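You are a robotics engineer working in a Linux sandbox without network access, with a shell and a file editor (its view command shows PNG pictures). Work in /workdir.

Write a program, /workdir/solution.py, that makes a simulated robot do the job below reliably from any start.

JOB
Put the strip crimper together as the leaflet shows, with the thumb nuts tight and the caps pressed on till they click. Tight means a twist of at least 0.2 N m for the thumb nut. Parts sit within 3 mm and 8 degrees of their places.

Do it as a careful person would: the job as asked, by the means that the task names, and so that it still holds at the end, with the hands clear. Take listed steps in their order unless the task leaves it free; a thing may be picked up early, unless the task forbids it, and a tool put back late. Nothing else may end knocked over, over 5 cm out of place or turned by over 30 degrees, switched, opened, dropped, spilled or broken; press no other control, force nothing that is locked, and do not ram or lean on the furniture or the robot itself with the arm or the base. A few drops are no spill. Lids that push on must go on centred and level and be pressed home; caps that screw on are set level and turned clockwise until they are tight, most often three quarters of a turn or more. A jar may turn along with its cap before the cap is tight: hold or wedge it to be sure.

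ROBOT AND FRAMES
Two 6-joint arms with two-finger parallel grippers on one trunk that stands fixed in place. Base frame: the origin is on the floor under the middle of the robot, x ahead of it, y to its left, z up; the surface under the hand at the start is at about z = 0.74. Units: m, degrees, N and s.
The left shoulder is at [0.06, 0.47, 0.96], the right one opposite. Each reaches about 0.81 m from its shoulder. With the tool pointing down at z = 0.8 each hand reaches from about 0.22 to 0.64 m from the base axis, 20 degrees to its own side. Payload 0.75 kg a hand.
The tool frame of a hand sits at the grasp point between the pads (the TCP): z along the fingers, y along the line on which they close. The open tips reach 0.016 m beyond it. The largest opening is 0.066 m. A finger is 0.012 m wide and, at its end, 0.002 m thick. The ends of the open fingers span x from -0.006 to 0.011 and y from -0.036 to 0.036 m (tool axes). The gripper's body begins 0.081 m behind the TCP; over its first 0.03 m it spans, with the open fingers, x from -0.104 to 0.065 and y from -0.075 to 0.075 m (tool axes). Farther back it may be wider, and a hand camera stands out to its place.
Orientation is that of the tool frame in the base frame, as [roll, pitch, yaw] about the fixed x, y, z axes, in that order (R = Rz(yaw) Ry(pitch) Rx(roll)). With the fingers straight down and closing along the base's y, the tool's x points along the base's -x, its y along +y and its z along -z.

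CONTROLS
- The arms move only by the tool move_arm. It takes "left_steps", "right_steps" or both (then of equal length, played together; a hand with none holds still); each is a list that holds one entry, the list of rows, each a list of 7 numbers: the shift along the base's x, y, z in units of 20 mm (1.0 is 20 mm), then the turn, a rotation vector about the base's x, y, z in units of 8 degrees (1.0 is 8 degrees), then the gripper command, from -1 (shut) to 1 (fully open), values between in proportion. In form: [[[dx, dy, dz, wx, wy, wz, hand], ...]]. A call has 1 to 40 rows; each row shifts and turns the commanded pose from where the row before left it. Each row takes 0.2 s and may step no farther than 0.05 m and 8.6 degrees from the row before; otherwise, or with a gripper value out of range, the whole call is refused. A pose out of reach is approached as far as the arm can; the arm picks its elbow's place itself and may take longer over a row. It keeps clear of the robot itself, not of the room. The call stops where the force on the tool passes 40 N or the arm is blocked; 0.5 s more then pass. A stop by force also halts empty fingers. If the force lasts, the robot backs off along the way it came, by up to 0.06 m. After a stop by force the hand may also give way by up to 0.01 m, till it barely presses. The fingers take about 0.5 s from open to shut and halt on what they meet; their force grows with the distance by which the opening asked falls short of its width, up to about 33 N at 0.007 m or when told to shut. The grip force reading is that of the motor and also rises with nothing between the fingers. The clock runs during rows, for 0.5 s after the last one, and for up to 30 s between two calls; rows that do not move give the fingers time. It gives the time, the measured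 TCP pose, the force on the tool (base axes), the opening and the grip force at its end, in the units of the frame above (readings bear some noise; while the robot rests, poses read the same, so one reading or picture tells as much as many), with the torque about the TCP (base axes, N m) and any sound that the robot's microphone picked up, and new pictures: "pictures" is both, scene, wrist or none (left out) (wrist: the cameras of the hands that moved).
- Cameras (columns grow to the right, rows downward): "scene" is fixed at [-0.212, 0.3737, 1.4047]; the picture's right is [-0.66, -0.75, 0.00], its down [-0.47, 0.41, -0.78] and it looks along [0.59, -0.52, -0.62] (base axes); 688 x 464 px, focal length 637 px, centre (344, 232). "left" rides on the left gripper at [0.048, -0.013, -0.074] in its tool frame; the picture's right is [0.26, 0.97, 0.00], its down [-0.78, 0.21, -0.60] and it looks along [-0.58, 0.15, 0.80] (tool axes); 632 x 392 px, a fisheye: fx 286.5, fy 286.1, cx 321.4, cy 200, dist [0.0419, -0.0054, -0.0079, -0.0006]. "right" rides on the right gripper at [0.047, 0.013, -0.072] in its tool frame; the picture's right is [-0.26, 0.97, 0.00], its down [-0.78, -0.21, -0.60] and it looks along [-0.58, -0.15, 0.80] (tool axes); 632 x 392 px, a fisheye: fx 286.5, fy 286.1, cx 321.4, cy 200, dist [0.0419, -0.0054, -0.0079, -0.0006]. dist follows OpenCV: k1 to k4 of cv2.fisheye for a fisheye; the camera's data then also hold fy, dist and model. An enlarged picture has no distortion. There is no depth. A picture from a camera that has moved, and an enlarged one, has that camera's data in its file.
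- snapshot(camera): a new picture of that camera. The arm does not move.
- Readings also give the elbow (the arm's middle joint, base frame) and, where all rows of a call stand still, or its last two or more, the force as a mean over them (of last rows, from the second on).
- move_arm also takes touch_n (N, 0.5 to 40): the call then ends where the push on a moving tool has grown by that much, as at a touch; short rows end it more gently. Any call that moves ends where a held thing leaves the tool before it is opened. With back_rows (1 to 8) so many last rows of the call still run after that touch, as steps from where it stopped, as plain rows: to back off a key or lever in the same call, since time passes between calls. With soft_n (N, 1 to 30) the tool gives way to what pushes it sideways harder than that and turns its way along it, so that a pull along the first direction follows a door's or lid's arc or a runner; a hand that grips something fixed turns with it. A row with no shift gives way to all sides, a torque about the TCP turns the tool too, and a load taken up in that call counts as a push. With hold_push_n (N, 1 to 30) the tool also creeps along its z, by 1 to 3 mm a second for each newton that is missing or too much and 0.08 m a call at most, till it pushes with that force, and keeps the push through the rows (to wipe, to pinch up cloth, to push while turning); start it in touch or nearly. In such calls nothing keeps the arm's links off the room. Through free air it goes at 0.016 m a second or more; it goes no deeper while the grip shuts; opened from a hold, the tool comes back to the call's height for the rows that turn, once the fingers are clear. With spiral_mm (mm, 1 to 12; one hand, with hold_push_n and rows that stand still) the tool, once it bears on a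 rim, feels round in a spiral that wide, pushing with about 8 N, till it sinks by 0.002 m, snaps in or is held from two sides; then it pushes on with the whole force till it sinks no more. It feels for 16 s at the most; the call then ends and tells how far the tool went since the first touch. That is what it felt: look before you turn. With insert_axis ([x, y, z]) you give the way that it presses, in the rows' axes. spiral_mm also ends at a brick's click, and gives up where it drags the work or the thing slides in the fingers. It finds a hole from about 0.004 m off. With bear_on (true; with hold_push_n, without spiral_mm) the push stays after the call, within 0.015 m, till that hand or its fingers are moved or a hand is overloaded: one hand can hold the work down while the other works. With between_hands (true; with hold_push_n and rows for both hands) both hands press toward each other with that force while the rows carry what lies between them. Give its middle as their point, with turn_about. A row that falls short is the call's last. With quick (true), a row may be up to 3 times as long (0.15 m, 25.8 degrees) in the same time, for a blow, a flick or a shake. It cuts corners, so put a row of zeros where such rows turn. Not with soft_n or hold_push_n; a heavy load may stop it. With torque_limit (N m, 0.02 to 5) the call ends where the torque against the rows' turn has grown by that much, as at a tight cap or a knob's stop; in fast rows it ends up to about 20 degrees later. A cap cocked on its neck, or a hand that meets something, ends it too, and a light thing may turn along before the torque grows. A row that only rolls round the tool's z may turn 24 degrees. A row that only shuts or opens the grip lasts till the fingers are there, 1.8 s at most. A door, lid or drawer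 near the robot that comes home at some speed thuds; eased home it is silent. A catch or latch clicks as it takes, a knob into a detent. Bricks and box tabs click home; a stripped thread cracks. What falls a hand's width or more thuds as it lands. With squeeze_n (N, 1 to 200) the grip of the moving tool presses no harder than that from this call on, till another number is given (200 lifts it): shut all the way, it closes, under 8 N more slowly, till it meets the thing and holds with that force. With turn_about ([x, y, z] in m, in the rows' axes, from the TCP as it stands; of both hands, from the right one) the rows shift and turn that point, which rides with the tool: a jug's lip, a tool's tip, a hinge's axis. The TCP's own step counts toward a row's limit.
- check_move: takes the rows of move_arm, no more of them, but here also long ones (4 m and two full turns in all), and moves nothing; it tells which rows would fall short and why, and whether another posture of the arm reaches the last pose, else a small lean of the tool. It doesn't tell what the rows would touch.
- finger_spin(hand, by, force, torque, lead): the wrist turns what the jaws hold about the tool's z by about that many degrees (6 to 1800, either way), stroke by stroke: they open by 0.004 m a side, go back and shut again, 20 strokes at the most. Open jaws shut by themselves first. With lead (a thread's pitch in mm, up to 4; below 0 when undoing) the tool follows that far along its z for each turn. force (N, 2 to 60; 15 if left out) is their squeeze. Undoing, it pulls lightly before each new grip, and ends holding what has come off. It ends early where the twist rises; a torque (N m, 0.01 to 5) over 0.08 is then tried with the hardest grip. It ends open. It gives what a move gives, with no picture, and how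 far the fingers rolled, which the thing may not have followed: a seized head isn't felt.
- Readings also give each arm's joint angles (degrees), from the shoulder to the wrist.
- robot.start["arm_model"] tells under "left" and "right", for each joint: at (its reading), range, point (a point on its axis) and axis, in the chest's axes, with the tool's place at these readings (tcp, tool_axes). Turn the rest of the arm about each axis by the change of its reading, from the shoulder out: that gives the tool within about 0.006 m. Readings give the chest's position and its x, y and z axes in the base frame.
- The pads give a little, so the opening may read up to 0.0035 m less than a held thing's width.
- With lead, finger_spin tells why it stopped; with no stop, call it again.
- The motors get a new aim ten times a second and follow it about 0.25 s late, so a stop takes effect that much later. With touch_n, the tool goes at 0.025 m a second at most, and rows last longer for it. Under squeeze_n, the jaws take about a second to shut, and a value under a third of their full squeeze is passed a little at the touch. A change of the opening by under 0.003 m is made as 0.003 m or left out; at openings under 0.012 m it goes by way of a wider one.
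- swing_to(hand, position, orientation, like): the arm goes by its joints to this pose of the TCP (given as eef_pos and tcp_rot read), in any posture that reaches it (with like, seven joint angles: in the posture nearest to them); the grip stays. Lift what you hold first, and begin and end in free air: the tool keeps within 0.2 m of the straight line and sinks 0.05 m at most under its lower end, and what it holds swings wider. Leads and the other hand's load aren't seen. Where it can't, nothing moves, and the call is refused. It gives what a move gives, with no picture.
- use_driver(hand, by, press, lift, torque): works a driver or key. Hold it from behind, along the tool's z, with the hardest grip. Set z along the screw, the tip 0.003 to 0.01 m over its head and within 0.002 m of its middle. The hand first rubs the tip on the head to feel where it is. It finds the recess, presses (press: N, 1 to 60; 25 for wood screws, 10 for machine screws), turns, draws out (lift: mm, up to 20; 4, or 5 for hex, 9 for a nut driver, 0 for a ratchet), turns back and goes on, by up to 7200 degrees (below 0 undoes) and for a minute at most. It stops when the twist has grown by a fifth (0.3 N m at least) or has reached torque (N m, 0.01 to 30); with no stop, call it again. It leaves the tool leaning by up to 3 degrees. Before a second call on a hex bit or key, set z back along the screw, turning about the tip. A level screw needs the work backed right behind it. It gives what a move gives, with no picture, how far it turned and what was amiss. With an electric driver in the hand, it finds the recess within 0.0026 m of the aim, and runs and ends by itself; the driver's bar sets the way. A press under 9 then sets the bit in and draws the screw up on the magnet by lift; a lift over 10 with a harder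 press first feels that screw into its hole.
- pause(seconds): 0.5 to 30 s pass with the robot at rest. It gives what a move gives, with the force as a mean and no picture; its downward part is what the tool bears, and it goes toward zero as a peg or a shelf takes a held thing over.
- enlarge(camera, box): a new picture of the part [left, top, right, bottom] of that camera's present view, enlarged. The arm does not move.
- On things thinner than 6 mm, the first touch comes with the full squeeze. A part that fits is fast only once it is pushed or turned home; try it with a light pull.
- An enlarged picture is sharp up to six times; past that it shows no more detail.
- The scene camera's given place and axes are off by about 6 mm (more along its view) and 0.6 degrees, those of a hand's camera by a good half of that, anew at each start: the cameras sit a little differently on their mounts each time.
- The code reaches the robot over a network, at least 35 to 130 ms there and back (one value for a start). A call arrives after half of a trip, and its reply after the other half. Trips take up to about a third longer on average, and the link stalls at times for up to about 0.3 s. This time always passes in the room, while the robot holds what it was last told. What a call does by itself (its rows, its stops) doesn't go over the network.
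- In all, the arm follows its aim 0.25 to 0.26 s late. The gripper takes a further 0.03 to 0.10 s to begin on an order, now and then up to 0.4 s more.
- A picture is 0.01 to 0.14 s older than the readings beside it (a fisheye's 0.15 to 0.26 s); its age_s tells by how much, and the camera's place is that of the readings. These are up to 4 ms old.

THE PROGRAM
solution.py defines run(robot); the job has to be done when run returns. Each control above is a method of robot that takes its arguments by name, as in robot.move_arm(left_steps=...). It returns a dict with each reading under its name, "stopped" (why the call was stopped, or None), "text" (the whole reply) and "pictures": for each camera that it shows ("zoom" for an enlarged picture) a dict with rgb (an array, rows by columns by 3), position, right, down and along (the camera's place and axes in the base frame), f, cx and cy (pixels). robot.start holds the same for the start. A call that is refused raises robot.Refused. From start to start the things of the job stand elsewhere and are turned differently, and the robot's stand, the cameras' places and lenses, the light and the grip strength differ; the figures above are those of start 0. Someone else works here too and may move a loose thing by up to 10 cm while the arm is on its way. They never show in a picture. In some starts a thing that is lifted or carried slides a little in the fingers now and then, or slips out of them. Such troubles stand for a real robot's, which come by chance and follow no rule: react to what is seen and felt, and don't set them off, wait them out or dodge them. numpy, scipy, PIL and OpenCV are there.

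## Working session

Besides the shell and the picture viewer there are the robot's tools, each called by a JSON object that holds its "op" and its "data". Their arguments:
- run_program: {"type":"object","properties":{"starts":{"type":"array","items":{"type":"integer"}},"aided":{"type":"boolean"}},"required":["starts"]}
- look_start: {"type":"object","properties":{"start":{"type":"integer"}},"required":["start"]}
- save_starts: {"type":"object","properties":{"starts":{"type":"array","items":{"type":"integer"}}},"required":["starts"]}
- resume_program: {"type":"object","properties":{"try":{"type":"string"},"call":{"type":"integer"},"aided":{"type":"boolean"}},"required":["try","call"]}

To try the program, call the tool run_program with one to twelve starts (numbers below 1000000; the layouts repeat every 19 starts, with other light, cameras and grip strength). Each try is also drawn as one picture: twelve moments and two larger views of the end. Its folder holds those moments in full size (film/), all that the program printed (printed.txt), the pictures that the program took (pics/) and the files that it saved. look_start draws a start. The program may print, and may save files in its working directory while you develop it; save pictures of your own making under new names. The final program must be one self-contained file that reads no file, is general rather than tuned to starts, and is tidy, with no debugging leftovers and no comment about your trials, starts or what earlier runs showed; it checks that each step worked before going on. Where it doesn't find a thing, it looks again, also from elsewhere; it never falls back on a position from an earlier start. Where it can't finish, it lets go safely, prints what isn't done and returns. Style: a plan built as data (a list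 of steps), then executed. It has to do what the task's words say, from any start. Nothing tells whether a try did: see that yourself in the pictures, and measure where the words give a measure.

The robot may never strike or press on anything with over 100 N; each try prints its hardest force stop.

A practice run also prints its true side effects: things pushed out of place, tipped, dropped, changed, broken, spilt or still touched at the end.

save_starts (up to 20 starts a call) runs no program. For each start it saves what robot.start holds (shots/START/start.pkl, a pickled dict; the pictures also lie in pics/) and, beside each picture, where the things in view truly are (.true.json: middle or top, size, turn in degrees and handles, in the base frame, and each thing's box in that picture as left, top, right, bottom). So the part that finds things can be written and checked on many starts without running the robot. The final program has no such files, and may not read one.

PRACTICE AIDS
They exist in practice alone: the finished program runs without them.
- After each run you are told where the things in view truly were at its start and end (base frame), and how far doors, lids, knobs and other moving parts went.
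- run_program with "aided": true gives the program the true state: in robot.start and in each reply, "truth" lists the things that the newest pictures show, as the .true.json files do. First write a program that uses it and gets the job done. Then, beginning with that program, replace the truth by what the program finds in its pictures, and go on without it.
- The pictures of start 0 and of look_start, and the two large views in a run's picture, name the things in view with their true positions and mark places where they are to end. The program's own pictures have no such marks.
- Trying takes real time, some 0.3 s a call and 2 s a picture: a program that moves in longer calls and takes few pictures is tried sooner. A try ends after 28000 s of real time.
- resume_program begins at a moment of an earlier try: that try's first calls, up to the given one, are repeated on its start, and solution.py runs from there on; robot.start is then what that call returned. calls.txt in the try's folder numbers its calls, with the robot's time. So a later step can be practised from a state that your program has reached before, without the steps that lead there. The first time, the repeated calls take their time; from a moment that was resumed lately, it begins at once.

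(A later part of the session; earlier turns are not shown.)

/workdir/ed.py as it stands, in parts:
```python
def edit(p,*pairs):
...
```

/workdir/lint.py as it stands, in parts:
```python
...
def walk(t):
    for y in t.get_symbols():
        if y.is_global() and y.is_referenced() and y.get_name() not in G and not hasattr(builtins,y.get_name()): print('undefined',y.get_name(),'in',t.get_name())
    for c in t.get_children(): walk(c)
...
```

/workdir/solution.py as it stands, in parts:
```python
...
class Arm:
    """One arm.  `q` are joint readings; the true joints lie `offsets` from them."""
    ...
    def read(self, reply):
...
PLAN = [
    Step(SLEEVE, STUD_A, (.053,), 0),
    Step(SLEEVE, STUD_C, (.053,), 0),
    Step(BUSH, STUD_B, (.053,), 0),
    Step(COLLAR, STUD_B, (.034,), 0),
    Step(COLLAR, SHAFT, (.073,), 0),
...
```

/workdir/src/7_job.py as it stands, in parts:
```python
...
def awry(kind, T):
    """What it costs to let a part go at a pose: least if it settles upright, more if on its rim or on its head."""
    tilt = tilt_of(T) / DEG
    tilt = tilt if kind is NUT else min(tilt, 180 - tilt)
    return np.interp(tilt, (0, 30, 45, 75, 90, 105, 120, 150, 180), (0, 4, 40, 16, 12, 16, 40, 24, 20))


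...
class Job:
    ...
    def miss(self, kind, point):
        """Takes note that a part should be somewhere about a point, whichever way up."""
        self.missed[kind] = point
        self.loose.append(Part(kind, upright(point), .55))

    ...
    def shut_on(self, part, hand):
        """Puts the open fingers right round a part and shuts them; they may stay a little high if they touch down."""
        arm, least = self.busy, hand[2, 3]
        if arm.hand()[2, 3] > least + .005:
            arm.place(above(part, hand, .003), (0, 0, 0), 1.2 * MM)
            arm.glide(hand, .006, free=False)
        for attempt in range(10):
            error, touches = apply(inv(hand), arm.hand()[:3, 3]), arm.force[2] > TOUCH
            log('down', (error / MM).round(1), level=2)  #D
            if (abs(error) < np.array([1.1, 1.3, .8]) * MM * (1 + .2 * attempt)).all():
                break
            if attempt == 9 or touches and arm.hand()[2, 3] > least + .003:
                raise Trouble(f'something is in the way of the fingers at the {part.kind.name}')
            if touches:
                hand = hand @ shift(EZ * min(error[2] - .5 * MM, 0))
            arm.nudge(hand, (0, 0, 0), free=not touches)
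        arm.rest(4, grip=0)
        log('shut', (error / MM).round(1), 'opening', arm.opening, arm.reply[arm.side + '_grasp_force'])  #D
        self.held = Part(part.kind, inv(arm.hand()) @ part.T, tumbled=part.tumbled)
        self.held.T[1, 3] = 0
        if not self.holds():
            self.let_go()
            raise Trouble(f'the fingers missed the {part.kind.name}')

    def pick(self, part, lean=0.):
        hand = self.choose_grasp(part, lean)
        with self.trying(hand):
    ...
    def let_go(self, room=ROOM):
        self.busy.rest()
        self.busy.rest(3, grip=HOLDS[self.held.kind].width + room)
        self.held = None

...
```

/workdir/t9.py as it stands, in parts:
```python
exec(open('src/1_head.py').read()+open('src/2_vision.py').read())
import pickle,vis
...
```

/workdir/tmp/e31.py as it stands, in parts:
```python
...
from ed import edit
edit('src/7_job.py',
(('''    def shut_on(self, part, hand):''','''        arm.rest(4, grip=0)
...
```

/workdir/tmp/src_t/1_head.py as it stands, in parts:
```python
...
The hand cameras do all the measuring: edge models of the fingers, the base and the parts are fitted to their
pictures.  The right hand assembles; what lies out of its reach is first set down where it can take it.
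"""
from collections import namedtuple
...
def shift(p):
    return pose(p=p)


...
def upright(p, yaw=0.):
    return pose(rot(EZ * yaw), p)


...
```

{"op": "resume_program", "data": {"try": "034_start417", "call": 1413}}

```text
start 417: the program ran to its end; ended at 1682 s after 34 calls; force stops 2, the hardest at 46 N; side effects: none; picture: runs/035_start417/film.png
truly, at the start (base frame, m): crimper base middle [0.462, -0.208, 0.784], turned 158.0 degrees; steel bush middle [0.505, -0.015, 0.761], turned -90.0 degrees; bronze collar middle [0.355, -0.015, 0.748], turned -90.0 degrees; spacer sleeve middle [0.336, 0.248, 0.757], turned 78.0 degrees; guide roller middle [0.316, 0.14, 0.759], turned -145.0 degrees; bronze collar middle [0.355, -0.387, 0.748], turned -90.0 degrees; spacer sleeve middle [0.355, -0.439, 0.761], turned -90.0 degrees; guide roller middle [0.52, -0.624, 0.755], turned -13.0 degrees; plain fluted roller middle [0.43, -0.005, 0.756], turned -90.0 degrees; driving roller middle [0.422, -0.397, 0.767], turned -90.0 degrees; bridge plate middle [0.51, -0.468, 0.756], turned -90.0 degrees; turning knob middle [0.422, -0.477, 0.754], turned -90.0 degrees; guide cap middle [0.393, 0.126, 0.75], turned -157.0 degrees; guide cap middle [0.327, -0.484, 0.75], turned 12.0 degrees; thumb nut middle [0.455, 0.052, 0.751], turned -49.0 degrees; thumb nut middle [0.398, 0.064, 0.751], turned 88.0 degrees
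truly, at the end (base frame, m): crimper base middle [0.458, -0.214, 0.784], turned 155.0 degrees; bronze collar middle [0.428, -0.224, 0.76], turned -160.0 degrees; spacer sleeve middle [0.377, -0.2, 0.773], turned 22.0 degrees; guide roller middle [0.453, -0.17, 0.771], turned 179.0 degrees; guide roller middle [0.495, -0.19, 0.771], turned 30.0 degrees; plain fluted roller middle [0.468, -0.242, 0.777], turned -145.0 degrees; driving roller middle [0.428, -0.224, 0.788], turned -115.0 degrees; bridge plate middle [0.449, -0.234, 0.793], turned 155.0 degrees; turning knob middle [0.422, -0.477, 0.754], turned -90.0 degrees; guide cap middle [0.453, -0.17, 0.793], turned -147.0 degrees; guide cap middle [0.495, -0.19, 0.793], turned 44.0 degrees; thumb nut middle [0.519, -0.267, 0.804], turned 159.0 degrees; thumb nut middle [0.468, -0.243, 0.804], turned -20.0 degrees; thumb nut middle [0.378, -0.2, 0.804], turned -29.0 degrees; axle cap middle [0.369, -0.529, 0.751], turned -82.0 degrees; crimper leaflet middle [0.737, -0.279, 0.873], turned -87.0 degrees
```

```bash
cd /workdir; grep -vE "follow|place \[" runs/035_start417/log.txt | cut -c1-200; cat tmp/chk27.txt
```

```text
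1416 1655s  base 0.97 117 [-0.05 -0.02  0.49  0.59  0.1  -0.22]
1424 1663s  CONFIG 2 28 -1.7 19 1
1425 1663s     tw  over q5 -21.5 nut -0.0 tw 0.02 m 1 at [-1.7  0.5 16. ] op 0.0191 [0.9 0.2 3. ]
1427 1664s     tw  push q5 -21.8 nut 0.0 tw 0.02 m 1 at [-1.8  0.4 14.1] op 0.0191 [ 1.4  0.7 12.9]
1429 1665s     tw  push q5 -21.6 nut 0.1 tw 0.03 m 1 at [-1.8  0.4 14.1] op 0.0191 [ 2.7  1.7 32.4]
1430 1667s  TROUBLE the right arm was stopped: stopped in row 3 (right hand): the force on the tool passed its limit at 45 N (the readings are from after the stop); the commanded pose is now the measu
1435 1672s  base 0.98 51 [ 0.01  0.   -0.08  0.4  -1.02  0.67]
1438 1675s  CONFIG 1 28 -1.7 19 1
1439 1675s     tw  over q5 -18.6 nut 0.1 tw 0.0 m 1 at [-1.8 -0.5 15.1] op 0.0191 [-2.4 -1.5  3.3]
1441 1676s     tw  push q5 -18.5 nut 0.1 tw -0.01 m 1 at [-1.8 -0.7 14.1] op 0.0191 [ 2.   1.4 13.3]
1443 1677s     tw  push q5 -18.5 nut 0.0 tw 0.09 m 1 at [-1.8 -0.7 14.2] op 0.0191 [-3.3 -1.6 29.6]
1444 1679s  TROUBLE the right arm was stopped: stopped in row 3 (right hand): the force on the tool passed its limit at 46 N (the readings are from after the stop); the commanded pose is now the measu
419 [0.38 0.27] 180:  l-35>0.28,-0.02 100  r33>0.28,-0.29 20  | 6s
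419 [ 0.33 -0.1 ] 180:  r-35>0.28,-0.29 100  r25>0.28,-0.29 30  | 8s
419 [0.26 0.13] 180:  l-35>0.28,-0.02 100  r33>0.28,-0.29 20  | 6s
419 [ 0.32 -0.06] 90:  r-15>0.28,-0.29 30  | 3s
412 [0.49 0.11] 180:  l-35>0.35,-0.01 100  r-15>0.35,-0.28 30  | 7s
412 [ 0.38 -0.32] 90:  r-40>0.38,-0.32 5  | 2s
412 [ 0.48 -0.37] 180:  r-35>0.48,-0.37 100  r-14>0.48,-0.37 30  | 4s
412 [0.27 0.05] 90:  r-23>0.32,-0.28 20  | 3s
413 [ 0.46 -0.04] 180:  r10>0.48,-0.23 175  r-35>0.48,-0.23 100  r-15>0.48,-0.23 30  | 12s
413 [0.29 0.17] 180:  l-35>0.29,0.03 100  r25>0.48,-0.23 30  | 6s
413 [0.27 0.2 ] 180:  l-35>0.29,0.03 100  r25>0.48,-0.23 30  | 6s
413 [0.43 0.18] 180:  l-35>0.29,0.03 100  r25>0.48,-0.23 30  | 6s
414 [0.45 0.27] 90:  l-14>0.28,0.01 30  | 2s
414 [ 0.47 -0.1 ] 90:  r23>0.39,-0.04 30  | 3s
414 [0.26 0.07] 180:  r-35>0.28,0.03 100  r20>0.28,0.03 90  r20>0.28,0.03 90  r20>0.28,0.03 90  r20>0.28,0.03 90  r20>0.28,0.03 90  r20>0.28,0.03 90  | 11s
414 [0.47 0.06] 180:  l-35>0.37,-0.02 100  r30>0.37,-0.02 25  | 5s
415 [ 0.35 -0.4 ] 180:  r-35>0.35,-0.40 100  r-35>0.35,-0.40 10  | 8s
415 [0.35 0.11] 90:  l-28>0.34,0.00 15  | 1s
415 [0.36 0.21] 90:  l-40>0.34,0.00 5  | 1s
415 [ 0.34 -0.02] 180:  r-35>0.34,-0.02 100  r-25>0.34,-0.02 20  | 4s
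416 [ 0.42 -0.08] 90:  r-20>0.46,-0.10 25  | 3s
416 [ 0.28 -0.26] 180:  r-35>0.28,-0.26 100  r-15>0.28,-0.26 30  | 8s
416 [0.39 0.28] 90:  l-40>0.28,0.03 5  | 1s
416 [0.44 0.02] 180:  r-35>0.37,-0.02 100  r-20>0.37,-0.02 25  | 5s
417 [ 0.27 -0.06] 90:  r-25>0.28,-0.09 20  | 2s
417 [0.38 0.15] 90:  l-40>0.34,0.00 5  | 1s
417 [ 0.44 -0.03] 90:  r25>0.38,-0.02 90  r25>0.38,-0.02 90  r25>0.38,-0.02 90  r25>0.38,-0.02 90  r25>0.38,-0.02 90  r25>0.38,-0.02 90  r25>0.38,-0.02 90  | 16s
417 [ 0.46 -0.31] 180:  r-30>0.46,-0.38 105  r-20>0.46,-0.38 25  | 10s
418 [0.31 0.19] 180:  l-35>0.30,0.02 100  r25>0.30,0.02 30  | 5s
418 [0.41 0.09] 180:  l-35>0.34,0.00 100  r25>0.34,0.00 30  | 5s
418 [0.34 0.05] 90:  r-19>0.33,0.01 25  | 2s
418 [0.37 0.28] 90:  l-40>0.30,0.02 5  | 2s
420 [0.3  0.23] 180:  l-35>0.28,0.03 100  r25>0.28,0.03 30  | 6s
420 [0.45 0.04] 90:  l30>0.35,-0.01 25  | 3s
420 [ 0.44 -0.38] 90:  r-40>0.44,-0.39 5  | 2s
420 [ 0.31 -0.01] 90:  r-15>0.28,-0.01 30  | 3s
421 [0.45 0.02] 90:  l30>0.32,0.01 90  r-34>0.32,0.01 10  | 4s
421 [0.27 0.27] 180:  l-35>0.28,0.03 100  r25>0.28,0.03 30  | 5s
421 [ 0.44 -0.03] 180:  r-35>0.42,-0.05 100  r-15>0.42,-0.05 30  | 8s
421 [0.3  0.07] 90:  r35>0.28,0.03 20  | 2s
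406 [0.29 0.27] 180:  l-35>0.33,0.01 100  r-20>0.33,0.01 25  | 5s
406 [ 0.32 -0.31] 180:  r-35>0.32,-0.31 100  r-15>0.32,-0.31 30  | 8s
406 [ 0.29 -0.27] 90:  r30>0.29,-0.30 25  | 3s
406 [0.49 0.27] 90:  l-14>0.34,0.00 30  | 1s
409 [ 0.48 -0.38] 180:  r-35>0.49,-0.38 100  r-40>0.49,-0.38 5  | 6s
409 [0.27 0.02] 90:  r-35>0.28,0.02 90  r-35>0.28,0.02 90  r-35>0.28,0.02 90  r-35>0.28,0.02 90  r-35>0.28,0.02 90  r-35>0.28,0.02 90  r-35>0.28,0.02 90  | 9s
409 [ 0.32 -0.2 ] 180:  r-35>0.28,-0.20 100  r-40>0.28,-0.20 5  | 7s
409 [0.41 0.02] 180:  r-35>0.39,-0.03 100  r-15>0.39,-0.03 30  | 6s
```

```bash
cd /workdir && python3 - <<'E'
from ed import edit
edit('src/7_job.py',
("""        self.let_go()
        self.miss(kind, point)
""","""        self.let_go()
        self.miss(kind, point)
        if awry(kind, hand @ T) > 10:   # another place may leave more room to lean
            self.blocked.append(shift(point))
"""))
E
cp src/*.py tmp/src_t/ && (SRC=/workdir/tmp/src_t OMP_NUM_THREADS=1 nohup python3 tmp/chk27.py 1 034_start{419,412,413,414,415,416,417,418,420,421,406,409} > tmp/chk27.txt 2>&1 &) ; python3 build.py resume 034_start417 1413 "CONFIGS=[(2,13,-1.7,19,0,14),(1,13,-1.7,19,14,20)]" exp_top.py
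```

```text
(no output)
```

{"op": "resume_program", "data": {"try": "034_start417", "call": 1413}}

```text
start 417: the program ran to its end; ended at 1724 s after 130 calls; force stops 0; side effects: none; picture: runs/036_start417/film.png
truly, at the start (base frame, m): crimper base middle [0.462, -0.208, 0.784], turned 158.0 degrees; steel bush middle [0.505, -0.015, 0.761], turned -90.0 degrees; bronze collar middle [0.355, -0.015, 0.748], turned -90.0 degrees; spacer sleeve middle [0.336, 0.248, 0.757], turned 78.0 degrees; guide roller middle [0.316, 0.14, 0.759], turned -145.0 degrees; bronze collar middle [0.355, -0.387, 0.748], turned -90.0 degrees; spacer sleeve middle [0.355, -0.439, 0.761], turned -90.0 degrees; guide roller middle [0.52, -0.624, 0.755], turned -13.0 degrees; plain fluted roller middle [0.43, -0.005, 0.756], turned -90.0 degrees; driving roller middle [0.422, -0.397, 0.767], turned -90.0 degrees; bridge plate middle [0.51, -0.468, 0.756], turned -90.0 degrees; turning knob middle [0.422, -0.477, 0.754], turned -90.0 degrees; guide cap middle [0.393, 0.126, 0.75], turned -157.0 degrees; guide cap middle [0.327, -0.484, 0.75], turned 12.0 degrees; thumb nut middle [0.455, 0.052, 0.751], turned -49.0 degrees; thumb nut middle [0.398, 0.064, 0.751], turned 88.0 degrees
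truly, at the end (base frame, m): crimper base middle [0.458, -0.214, 0.784], turned 155.0 degrees; spacer sleeve middle [0.377, -0.2, 0.773], turned 22.0 degrees; guide roller middle [0.453, -0.17, 0.771], turned 179.0 degrees; guide roller middle [0.495, -0.19, 0.771], turned 30.0 degrees; plain fluted roller middle [0.468, -0.242, 0.777], turned -145.0 degrees; driving roller middle [0.428, -0.224, 0.788], turned -115.0 degrees; bridge plate middle [0.449, -0.234, 0.793], turned 155.0 degrees; turning knob middle [0.422, -0.477, 0.754], turned -90.0 degrees; guide cap middle [0.453, -0.17, 0.793], turned -147.0 degrees; guide cap middle [0.495, -0.19, 0.793], turned 44.0 degrees; thumb nut middle [0.519, -0.267, 0.804], turned 160.0 degrees; thumb nut middle [0.468, -0.243, 0.804], turned -20.0 degrees; thumb nut middle [0.378, -0.2, 0.804], turned -30.0 degrees; axle cap middle [0.369, -0.529, 0.751], turned -82.0 degrees; crimper leaflet middle [0.737, -0.279, 0.873], turned -87.0 degrees; cream roller tray middle [0.43, -0.467, 0.746], turned -90.0 degrees
```

```bash
cd /workdir; grep -vE "follow|place \[" runs/036_start417/log.txt | cut -c1-140; awk '{n=gsub(/>/,">"); c[n]++} END{for(k in c) print k, c[k]}' tmp/chk27.txt
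```

```text
1416 1655s  base 0.94 115 [-0.01  0.    0.55  0.55 -0.13 -0.19]
1423 1662s  CONFIG 2 13 -1.7 19 1
1424 1662s     tw  over q5 -21.2 nut 0.0 tw 0.04 m 1 at [-1.9 -0.1 15.3] op 0.0191 [ 3.3  2.4 -2.6]
1426 1663s     tw  push q5 -21.6 nut 0.1 tw -0.02 m 1 at [-3.1 -2.  14.1] op 0.0187 [ 0.7  1.8 14. ]
1428 1664s     tw  push q5 -21.6 nut 0.0 tw -0.06 m 1 at [-3.1 -1.9 14.1] op 0.0187 [-5.7 -4.6 17.6]
1430 1666s     tw  push q5 -21.6 nut 0.0 tw 0.0 m 1 at [-3.1 -1.9 14.1] op 0.0187 [-2.8 -2.1 27.7]
1432 1667s     tw  fwd q5 -20.9 nut 0.3 tw 0.26 m 1 at [-3.1 -1.9 14.1] op 0.0187 [ 0.9  0.6 29.8]
1434 1668s     tw  fwd q5 -18.4 nut 1.1 tw 0.34 m 1 at [-3.2 -1.9 14.2] op 0.0189 [ 1.2  1.2 27.9]
1436 1668s     tw  fwd q5 -15.8 nut 0.9 tw 0.33 m 1 at [-3.1 -1.7 14.2] op 0.0191 [ 2.5  0.5 26.9]
1438 1669s     tw  fwd q5 -13.5 nut 1.1 tw 0.32 m 1 at [-3.  -1.6 14.2] op 0.0194 [ 0.8  1.1 25.3]
1440 1670s     tw  fwd q5 -10.8 nut 1.3 tw 0.24 m 1 at [-2.9 -1.6 14.2] op 0.0194 [-1.8 -1.2 23.1]
1442 1671s     tw  fwd q5 -8.3 nut 1.3 tw 0.27 m 1 at [-2.7 -1.5 14.1] op 0.0196 [-1.  -1.3 22.5]
1444 1672s     tw  fwd q5 -5.9 nut 1.2 tw 0.25 m 1 at [-2.7 -1.4 14.1] op 0.0196 [-1.3 -1.9 24.9]
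1446 1673s     tw  fwd q5 -3.5 nut 1.1 tw 0.28 m 1 at [-2.6 -1.3 14.2] op 0.0196 [ 0.  -1.2 24.8]
1448 1674s     tw  fwd q5 -0.6 nut 1.5 tw 0.26 m 1 at [-2.5 -1.2 14.2] op 0.0196 [-0.8 -1.  23.2]
1450 1675s     tw  fwd q5 1.9 nut 1.9 tw 0.24 m 1 at [-2.4 -1.1 14.2] op 0.0196 [-0.5 -1.4 25.5]
1452 1676s     tw  fwd q5 4.4 nut 1.9 tw 0.31 m 1 at [-2.4 -1.2 14.2] op 0.0191 [ 1.   0.5 25.4]
1454 1677s     tw  fwd q5 6.7 nut 2.0 tw 0.28 m 1 at [-2.3 -1.2 14.2] op 0.0194 [ 2.2  1.3 24.1]
1456 1678s     tw  fwd q5 9.2 nut 1.9 tw 0.25 m 1 at [-2.2 -1.1 14.2] op 0.0194 [ 0.2 -1.4 24.8]
1458 1679s     tw  fwd q5 11.6 nut 2.3 tw 0.27 m 1 at [-2.1 -1.  14.2] op 0.0194 [ 1.9  0.8 24.9]
1462 1683s  base 1.0 38 [-0.01 -0.   -0.12  0.55 -0.2   0.58]
1466 1687s  CONFIG 1 13 -1.7 19 1
1467 1687s     tw  over q5 1.9 nut -0.0 tw -0.03 m 1 at [-2.3  0.  14.9] op 0.0191 [ 0.   0.2 -1.6]
1469 1688s     tw  push q5 1.9 nut 0.1 tw 0.0 m 1 at [-2.4  0.  14.1] op 0.0189 [ 4.4  1.7 13.9]
1471 1690s     tw  push q5 1.9 nut 0.1 tw 0.0 m 1 at [-2.4  0.  14.1] op 0.0189 [ 0.9  1.4 16.7]
1473 1691s     tw  push q5 1.8 nut -0.0 tw 0.06 m 1 at [-2.4 -0.  14.1] op 0.0191 [ 0.2 -0.1 27.1]
1475 1692s     tw  back q5 0.9 nut -0.6 tw -0.25 m 1 at [-2.4 -0.  14.1] op 0.0189 [-7.9 -2.9 25.2]
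1477 1693s     tw  back q5 -1.4 nut -0.8 tw -0.26 m 1 at [-2.5 -0.1 14.2] op 0.0189 [ 1.2  1.1 28.3]
1479 1694s     tw  back q5 -3.9 nut -1.0 tw -0.27 m 1 at [-2.4 -0.2 14.2] op 0.0187 [ 7.2  2.8 29.2]
1481 1695s     tw  back q5 -6.2 nut -1.5 tw -0.29 m 1 at [-2.3 -0.2 14.1] op 0.0187 [ 6.   3.7 29.5]
1483 1696s     tw  back q5 -9.4 nut -1.7 tw -0.19 m 1 at [-2.3 -0.5 14.1] op 0.0191 [ 5.8  2.9 31.7]
1485 1696s     tw  back q5 -12.3 nut -1.8 tw -0.14 m 1 at [-2.8 -0.8 14. ] op 0.0191 [ 8.5  3.9 31.4]
1487 1697s     tw  back q5 -14.7 nut -2.0 tw -0.15 m 1 at [-3.1 -1.  14.1] op 0.0194 [ 8.5  5.5 30.2]
1489 1698s     tw  back q5 -16.2 nut -2.2 tw -0.33 m 1 at [-3.3 -1.1 14.1] op 0.0191 [ 4.4  3.2 31.4]
1491 1699s     tw  back q5 -18.9 nut -2.5 tw -0.29 m 1 at [-3.2 -1.2 14.2] op 0.0191 [ 4.4  2.8 30.4]
1493 1700s     tw  back q5 -21.2 nut -2.6 tw -0.28 m 1 at [-3.2 -1.3 14.2] op 0.0189 [ 3.8  3.3 30.1]
1495 1701s     tw  back q5 -23.8 nut -3.3 tw -0.3 m 1 at [-3.2 -1.4 14.2] op 0.0189 [ 3.5  2.5 31.3]
1497 1702s     tw  back q5 -26.0 nut -3.4 tw -0.32 m 1 at [-3.1 -1.5 14.1] op 0.0187 [ 3.9  2.2 31.2]
1499 1703s     tw  back q5 -28.5 nut -3.7 tw -0.31 m 1 at [-3.1 -1.6 14.1] op 0.0189 [ 4.1  1.5 30.8]
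1501 1704s     tw  back q5 -31.2 nut -4.0 tw -0.32 m 1 at [-3.  -1.7 14.2] op 0.0187 [ 3.7  2.8 29.9]
1503 1705s     tw  fwd q5 -31.4 nut -4.0 tw 0.04 m 1 at [-3.  -1.7 14.1] op 0.0187 [ 2.4  2.1 32.3]
1505 1706s     tw  fwd q5 -30.1 nut -3.4 tw 0.27 m 1 at [-3.1 -1.7 14.1] op 0.0189 [-2.3 -1.4 30.1]
1507 1706s     tw  fwd q5 -27.8 nut -3.4 tw 0.38 m 1 at [-3.4 -1.5 14.2] op 0.0189 [-3.7 -3.  28.9]
1509 1707s     tw  fwd q5 -25.0 nut -3.4 tw 0.28 m 1 at [-3.7 -1.3 14.2] op 0.0191 [-10.5  -4.7  27.4]
1511 1708s     tw  fwd q5 -22.5 nut -3.2 tw 0.24 m 1 at [-4.  -1.1 14.2] op 0.0191 [-8.2 -3.2 27.9]
1513 1709s     tw  fwd q5 -20.2 nut -3.2 tw 0.28 m 1 at [-4.3 -1.1 14.1] op 0.0191 [-10.   -4.7  27.9]
1515 1710s     tw  fwd q5 -17.5 nut -3.0 tw 0.32 m 1 at [-4.6 -0.9 14.1] op 0.0191 [-8.  -3.6 26.4]
1517 1711s     tw  fwd q5 -15.0 nut -2.7 tw 0.24 m 1 at [-4.8 -0.8 14.2] op 0.0191 [-5.7 -3.5 27.4]
1519 1712s     tw  fwd q5 -11.6 nut -1.2 tw 0.07 m 1 at [-4.8 -0.7 14.1] op 0.0191 [ 3.   0.8 31.7]
1521 1713s     tw  fwd q5 -10.4 nut -2.7 tw 0.32 m 1 at [-4.3 -0.5 14.1] op 0.0191 [-8.6 -4.9 27.2]
1523 1714s     tw  fwd q5 -7.2 nut -2.3 tw 0.22 m 1 at [-4.6 -0.4 14.1] op 0.0191 [-6.7 -3.2 28.7]
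1525 1715s     tw  fwd q5 -5.1 nut -2.3 tw 0.34 m 1 at [-4.9 -0.4 14. ] op 0.0191 [-0.1  0.1 30.9]
1527 1716s     tw  fwd q5 -2.3 nut -2.0 tw 0.19 m 1 at [-5.2 -0.2 14.1] op 0.0194 [-6.7 -2.8 29.1]
1529 1716s     tw  fwd q5 -0.3 nut -1.8 tw 0.27 m 1 at [-5.3 -0.2 14.2] op 0.0194 [ 0.1 -1.8 32.2]
1531 1717s     tw  fwd q5 2.2 nut -1.5 tw 0.28 m 1 at [-5.4 -0.  14.1] op 0.0189 [ 4.5  0.9 33.8]
1533 1718s     tw  fwd q5 4.9 nut -0.8 tw 0.32 m 1 at [-5.6 -0.1 14.1] op 0.0189 [ 3.3  1.6 32.5]
1535 1719s     tw  fwd q5 7.2 nut -1.4 tw 0.33 m 1 at [-6.  -0.  14.1] op 0.0189 [ 3.4  1.6 34.1]
1537 1720s     tw  fwd q5 9.3 nut -1.2 tw 0.39 m 1 at [-6.3  0.1 14. ] op 0.0189 [-5.3 -2.  33.5]
1539 1721s     tw  fwd q5 12.0 nut -1.0 tw 0.37 m 1 at [-6.6  0.1 14. ] op 0.0187 [-4.5 -2.6 33.5]
1541 1722s     tw  fwd q5 14.7 nut -0.4 tw 0.35 m 1 at [-6.9  0.2 14.1] op 0.0187 [-4.5 -2.9 33.2]
1 19
2 25
3 3
4 1
```

```bash
cd /workdir
python3 - <<'E'
from ed import edit
edit('src/1_head.py',
("""pictures.  The right hand assembles; what lies out of its reach is first set down where it can take it.
""","""pictures.  The right hand assembles; what lies out of its reach is first set down where it can take it, and a nut or
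a collar that has tumbled is first turned upright.  PLAN lists the leaflet's steps; each is checked before the next.
"""))
E
python3 build.py final && python3 lint.py x; python3 -m py_compile solution.py && awk 'length>120' solution.py | wc -l; grep -nE "log\(|checkpoint|import |open\(|#D|print\(" solution.py; wc -l solution.py; grep -nE "#" solution.py | grep -vE "^[0-9]+:\s*# -{4}" | cut -c1-170; python3 - <<'E'
import ast,sys
src=open('/workdir/solution.py').read();t=ast.parse(src)
for f in ast.walk(t):
    if isinstance(f,ast.FunctionDef):
        st={n.id for n in ast.walk(f) if isinstance(n,ast.Name) and isinstance(n.ctx,ast.Store)}
        ld={n.id for n in ast.walk(f) if isinstance(n,ast.Name) and isinstance(n.ctx,ast.Load)}
        if st-ld-{'_'}: print('unused',f.name,st-ld)
E
cp solution.py tmp/final_037.py; mkdir -p tmp/src_037; cp src/*.py tmp/src_037
```

```text
undefined kind in top
unused checkpoint
unused __post_init__
0
7:from collections import namedtuple
8:from contextlib import contextmanager, suppress
9:from dataclasses import dataclass, replace
10:from itertools import cycle, product
12:import cv2
13:import numpy as np
14:from scipy.optimize import least_squares
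15:from scipy.spatial.transform import Rotation
207:    cued = (np.log((v[:, :-2] + 20) / (v[:, 2:] + 20)) * cue[:, None]).sum(2).clip(0)
761:    r, g, b = np.log(rgb + 5).transpose(2, 0, 1)
811:# log(red / green), log(blue / green) and log(brightness), and the share of its edges that can be told from afar.
846:def footprint(look, height):
857:    logs = np.log(rgb + 20)
899:    xs, ys = footprint(look, level)
903:    logs = np.log(rgb + 10)
938:    xs, ys = footprint(look, level)
940:    red, green, blue = np.log(cv2.GaussianBlur(rgb, (0, 0), 2) + 10).transpose(2, 0, 1)
1880:                print(f'While setting a part down: {trouble}.')
1885:            print(f'The hand could not be taken clear: {trouble}.')
1895:        print('The strip crimper is assembled.')
1897:        print(f'Stopped: {trouble}. Not done: {", ".join(step.kind.name for step in steps)}.')
1898 solution.py
136:# Edges are arrays [point, (place, direction, outward, cue), 3].  The cue weighs the steps in log red, green and
137:# blue from outside to inside; a cue of zeros takes any contrast.
275:    bore: float             # radius of the hole in its top
276:    fixed: np.ndarray       # edges that do not depend on the view
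277:    solids: list            # (radius or outline, bottom, top) of what hides its edges
278:    period: float = 0.      # the turn after which it looks the same; 0 if it is round
279:    dome: float = 0.        # the height of its rounded top
280:    clarity: float = 1.     # the share of its edges that stand out; glossy sides mirror what is round them
289:        knurl = MM if abs(eye[2]) < norm(eye[:2]) else 0    # from the side, what is finely knurled shows flanks too
383:# The base's frame lies in the middle of its top.  Its posts: place, radius, height and chamfer.
393:BASE_TOP = .016     # above the table
419:# A tray is a square with rounded corners.  Its frame lies in its middle, level with the top of its rim.
421:TRAY_RIM, TRAY_FLOOR = .012, .004   # above the table
431:# A hand's frame lies between the ends of its fingers.  Each finger is a pyramid; its faces lie, at a height d above
432:# its end, at a + b d from the middle (half width) or from the opening's side (inner and outer face).
434:TIPS = shift([.0034, 0, .016])     # the hand in the axes of the TCP
471:    STIFFNESS = np.array([26, 160, 136, 6, 22, 6])     # N m / rad
472:    STARTING = np.array([1, 2, 5, .5, 1, .3])    # what it costs in precision to set each joint moving
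479:        self.limits[0, 4] = 8 * DEG     # a straight wrist would have to spin to follow a line
488:        # A joint stops short of its aim by its sag and by its friction; both are learnt as the arm moves.
492:        self.gains = np.ones(3)     # these take the cast out of its camera's colours
568:        with suppress(self.robot.Refused):  # as it is next to the robot's body, where the aim is about that anyway
810:# What each kind shows from above: the rings on its top, the colour of the band between two radii as ranges of
811:# log(red / green), log(blue / green) and log(brightness), and the share of its edges that can be told from afar.
828:TILTS = {NUT: (0, 35, 90, 180), COLLAR: (0, 90)}    # how these may come to lie when they fall
830:SURFACES = 2 * MM       # trays and mats lie about this much, give or take as much, above the table
831:RESTS = .013            # the height of the blocks that the bridge plate comes on
972:    fit = max(fits, key=lambda fit: fit.match + .1 * (fit.T[2, 2] < -.9))   # a nut on its head also fits as upright
1013:# A step sets a part on a post.  `gates` are the heights above the base at which its foot meets something that it
1014:# has to slide over, `seat` is where its foot ends, and `finish` names what makes it fast.
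1036:# How each kind is taken: the fingertips' height above its foot, its width between them, and the headings of the
1037:# hand in its frame, as (first, step).
1045:ROOM = .011         # by so much the fingers open wider than a part
1048:LEDGES = 0, .033, .041  # where a part may land on the base: on its top, on a roller or on the bridge plate
1049:CLEAR = TABLE + .115    # what passes at this height clears everything on the table
1050:REACH = .563        # so far from its shoulder a hand gets with ease at the table from straight above
1051:LEANS = np.arange(-35, 46, 5) * DEG     # so far a hand can lean before its body or its camera meets the table
1052:TOUCH = 9           # an upward force on a hand, in N, that its joints' friction does not feign as it sinks
1053:THREAD = .046       # a nut slides down to this height by itself
1054:STROKE = 158 * DEG  # the wrist rolls so far either way
1055:# The reading of the twist, in N m, that shows a nut to be tight at the first try, at the second and so on.  It has to
1056:# lie above 0.2 by the wrist's friction and by its noise, which counts for less the more often it is read.
1139:        self.base = None        # its pose
1140:        self.trays = []         # their poses
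1141:        self.loose = []         # the parts that lie about
1142:        self.fitted = []        # the parts on the base, with their poses in its frame
1143:        self.held = None        # the part in a hand, with its pose in that hand
1144:        self.fast = False       # whether the present step's part has clicked or is tight
1145:        self.blocked = []       # poses of a hand at which something was in its way
1146:        self.missed = {}        # where a part of each kind was last missed
1147:        self.busy = self.right  # the arm that is over the table; the other one is parked
1519:        if awry(kind, hand @ T) > 10:   # another place may leave more room to lean
1526:        point = point + EZ * max(-self.held.T[2, 3], 0)     # where the fingertips reach lower than the part
1733:            if strayed:     # fingers that slip on the nut creep off its middle, and would catch on it going back
```

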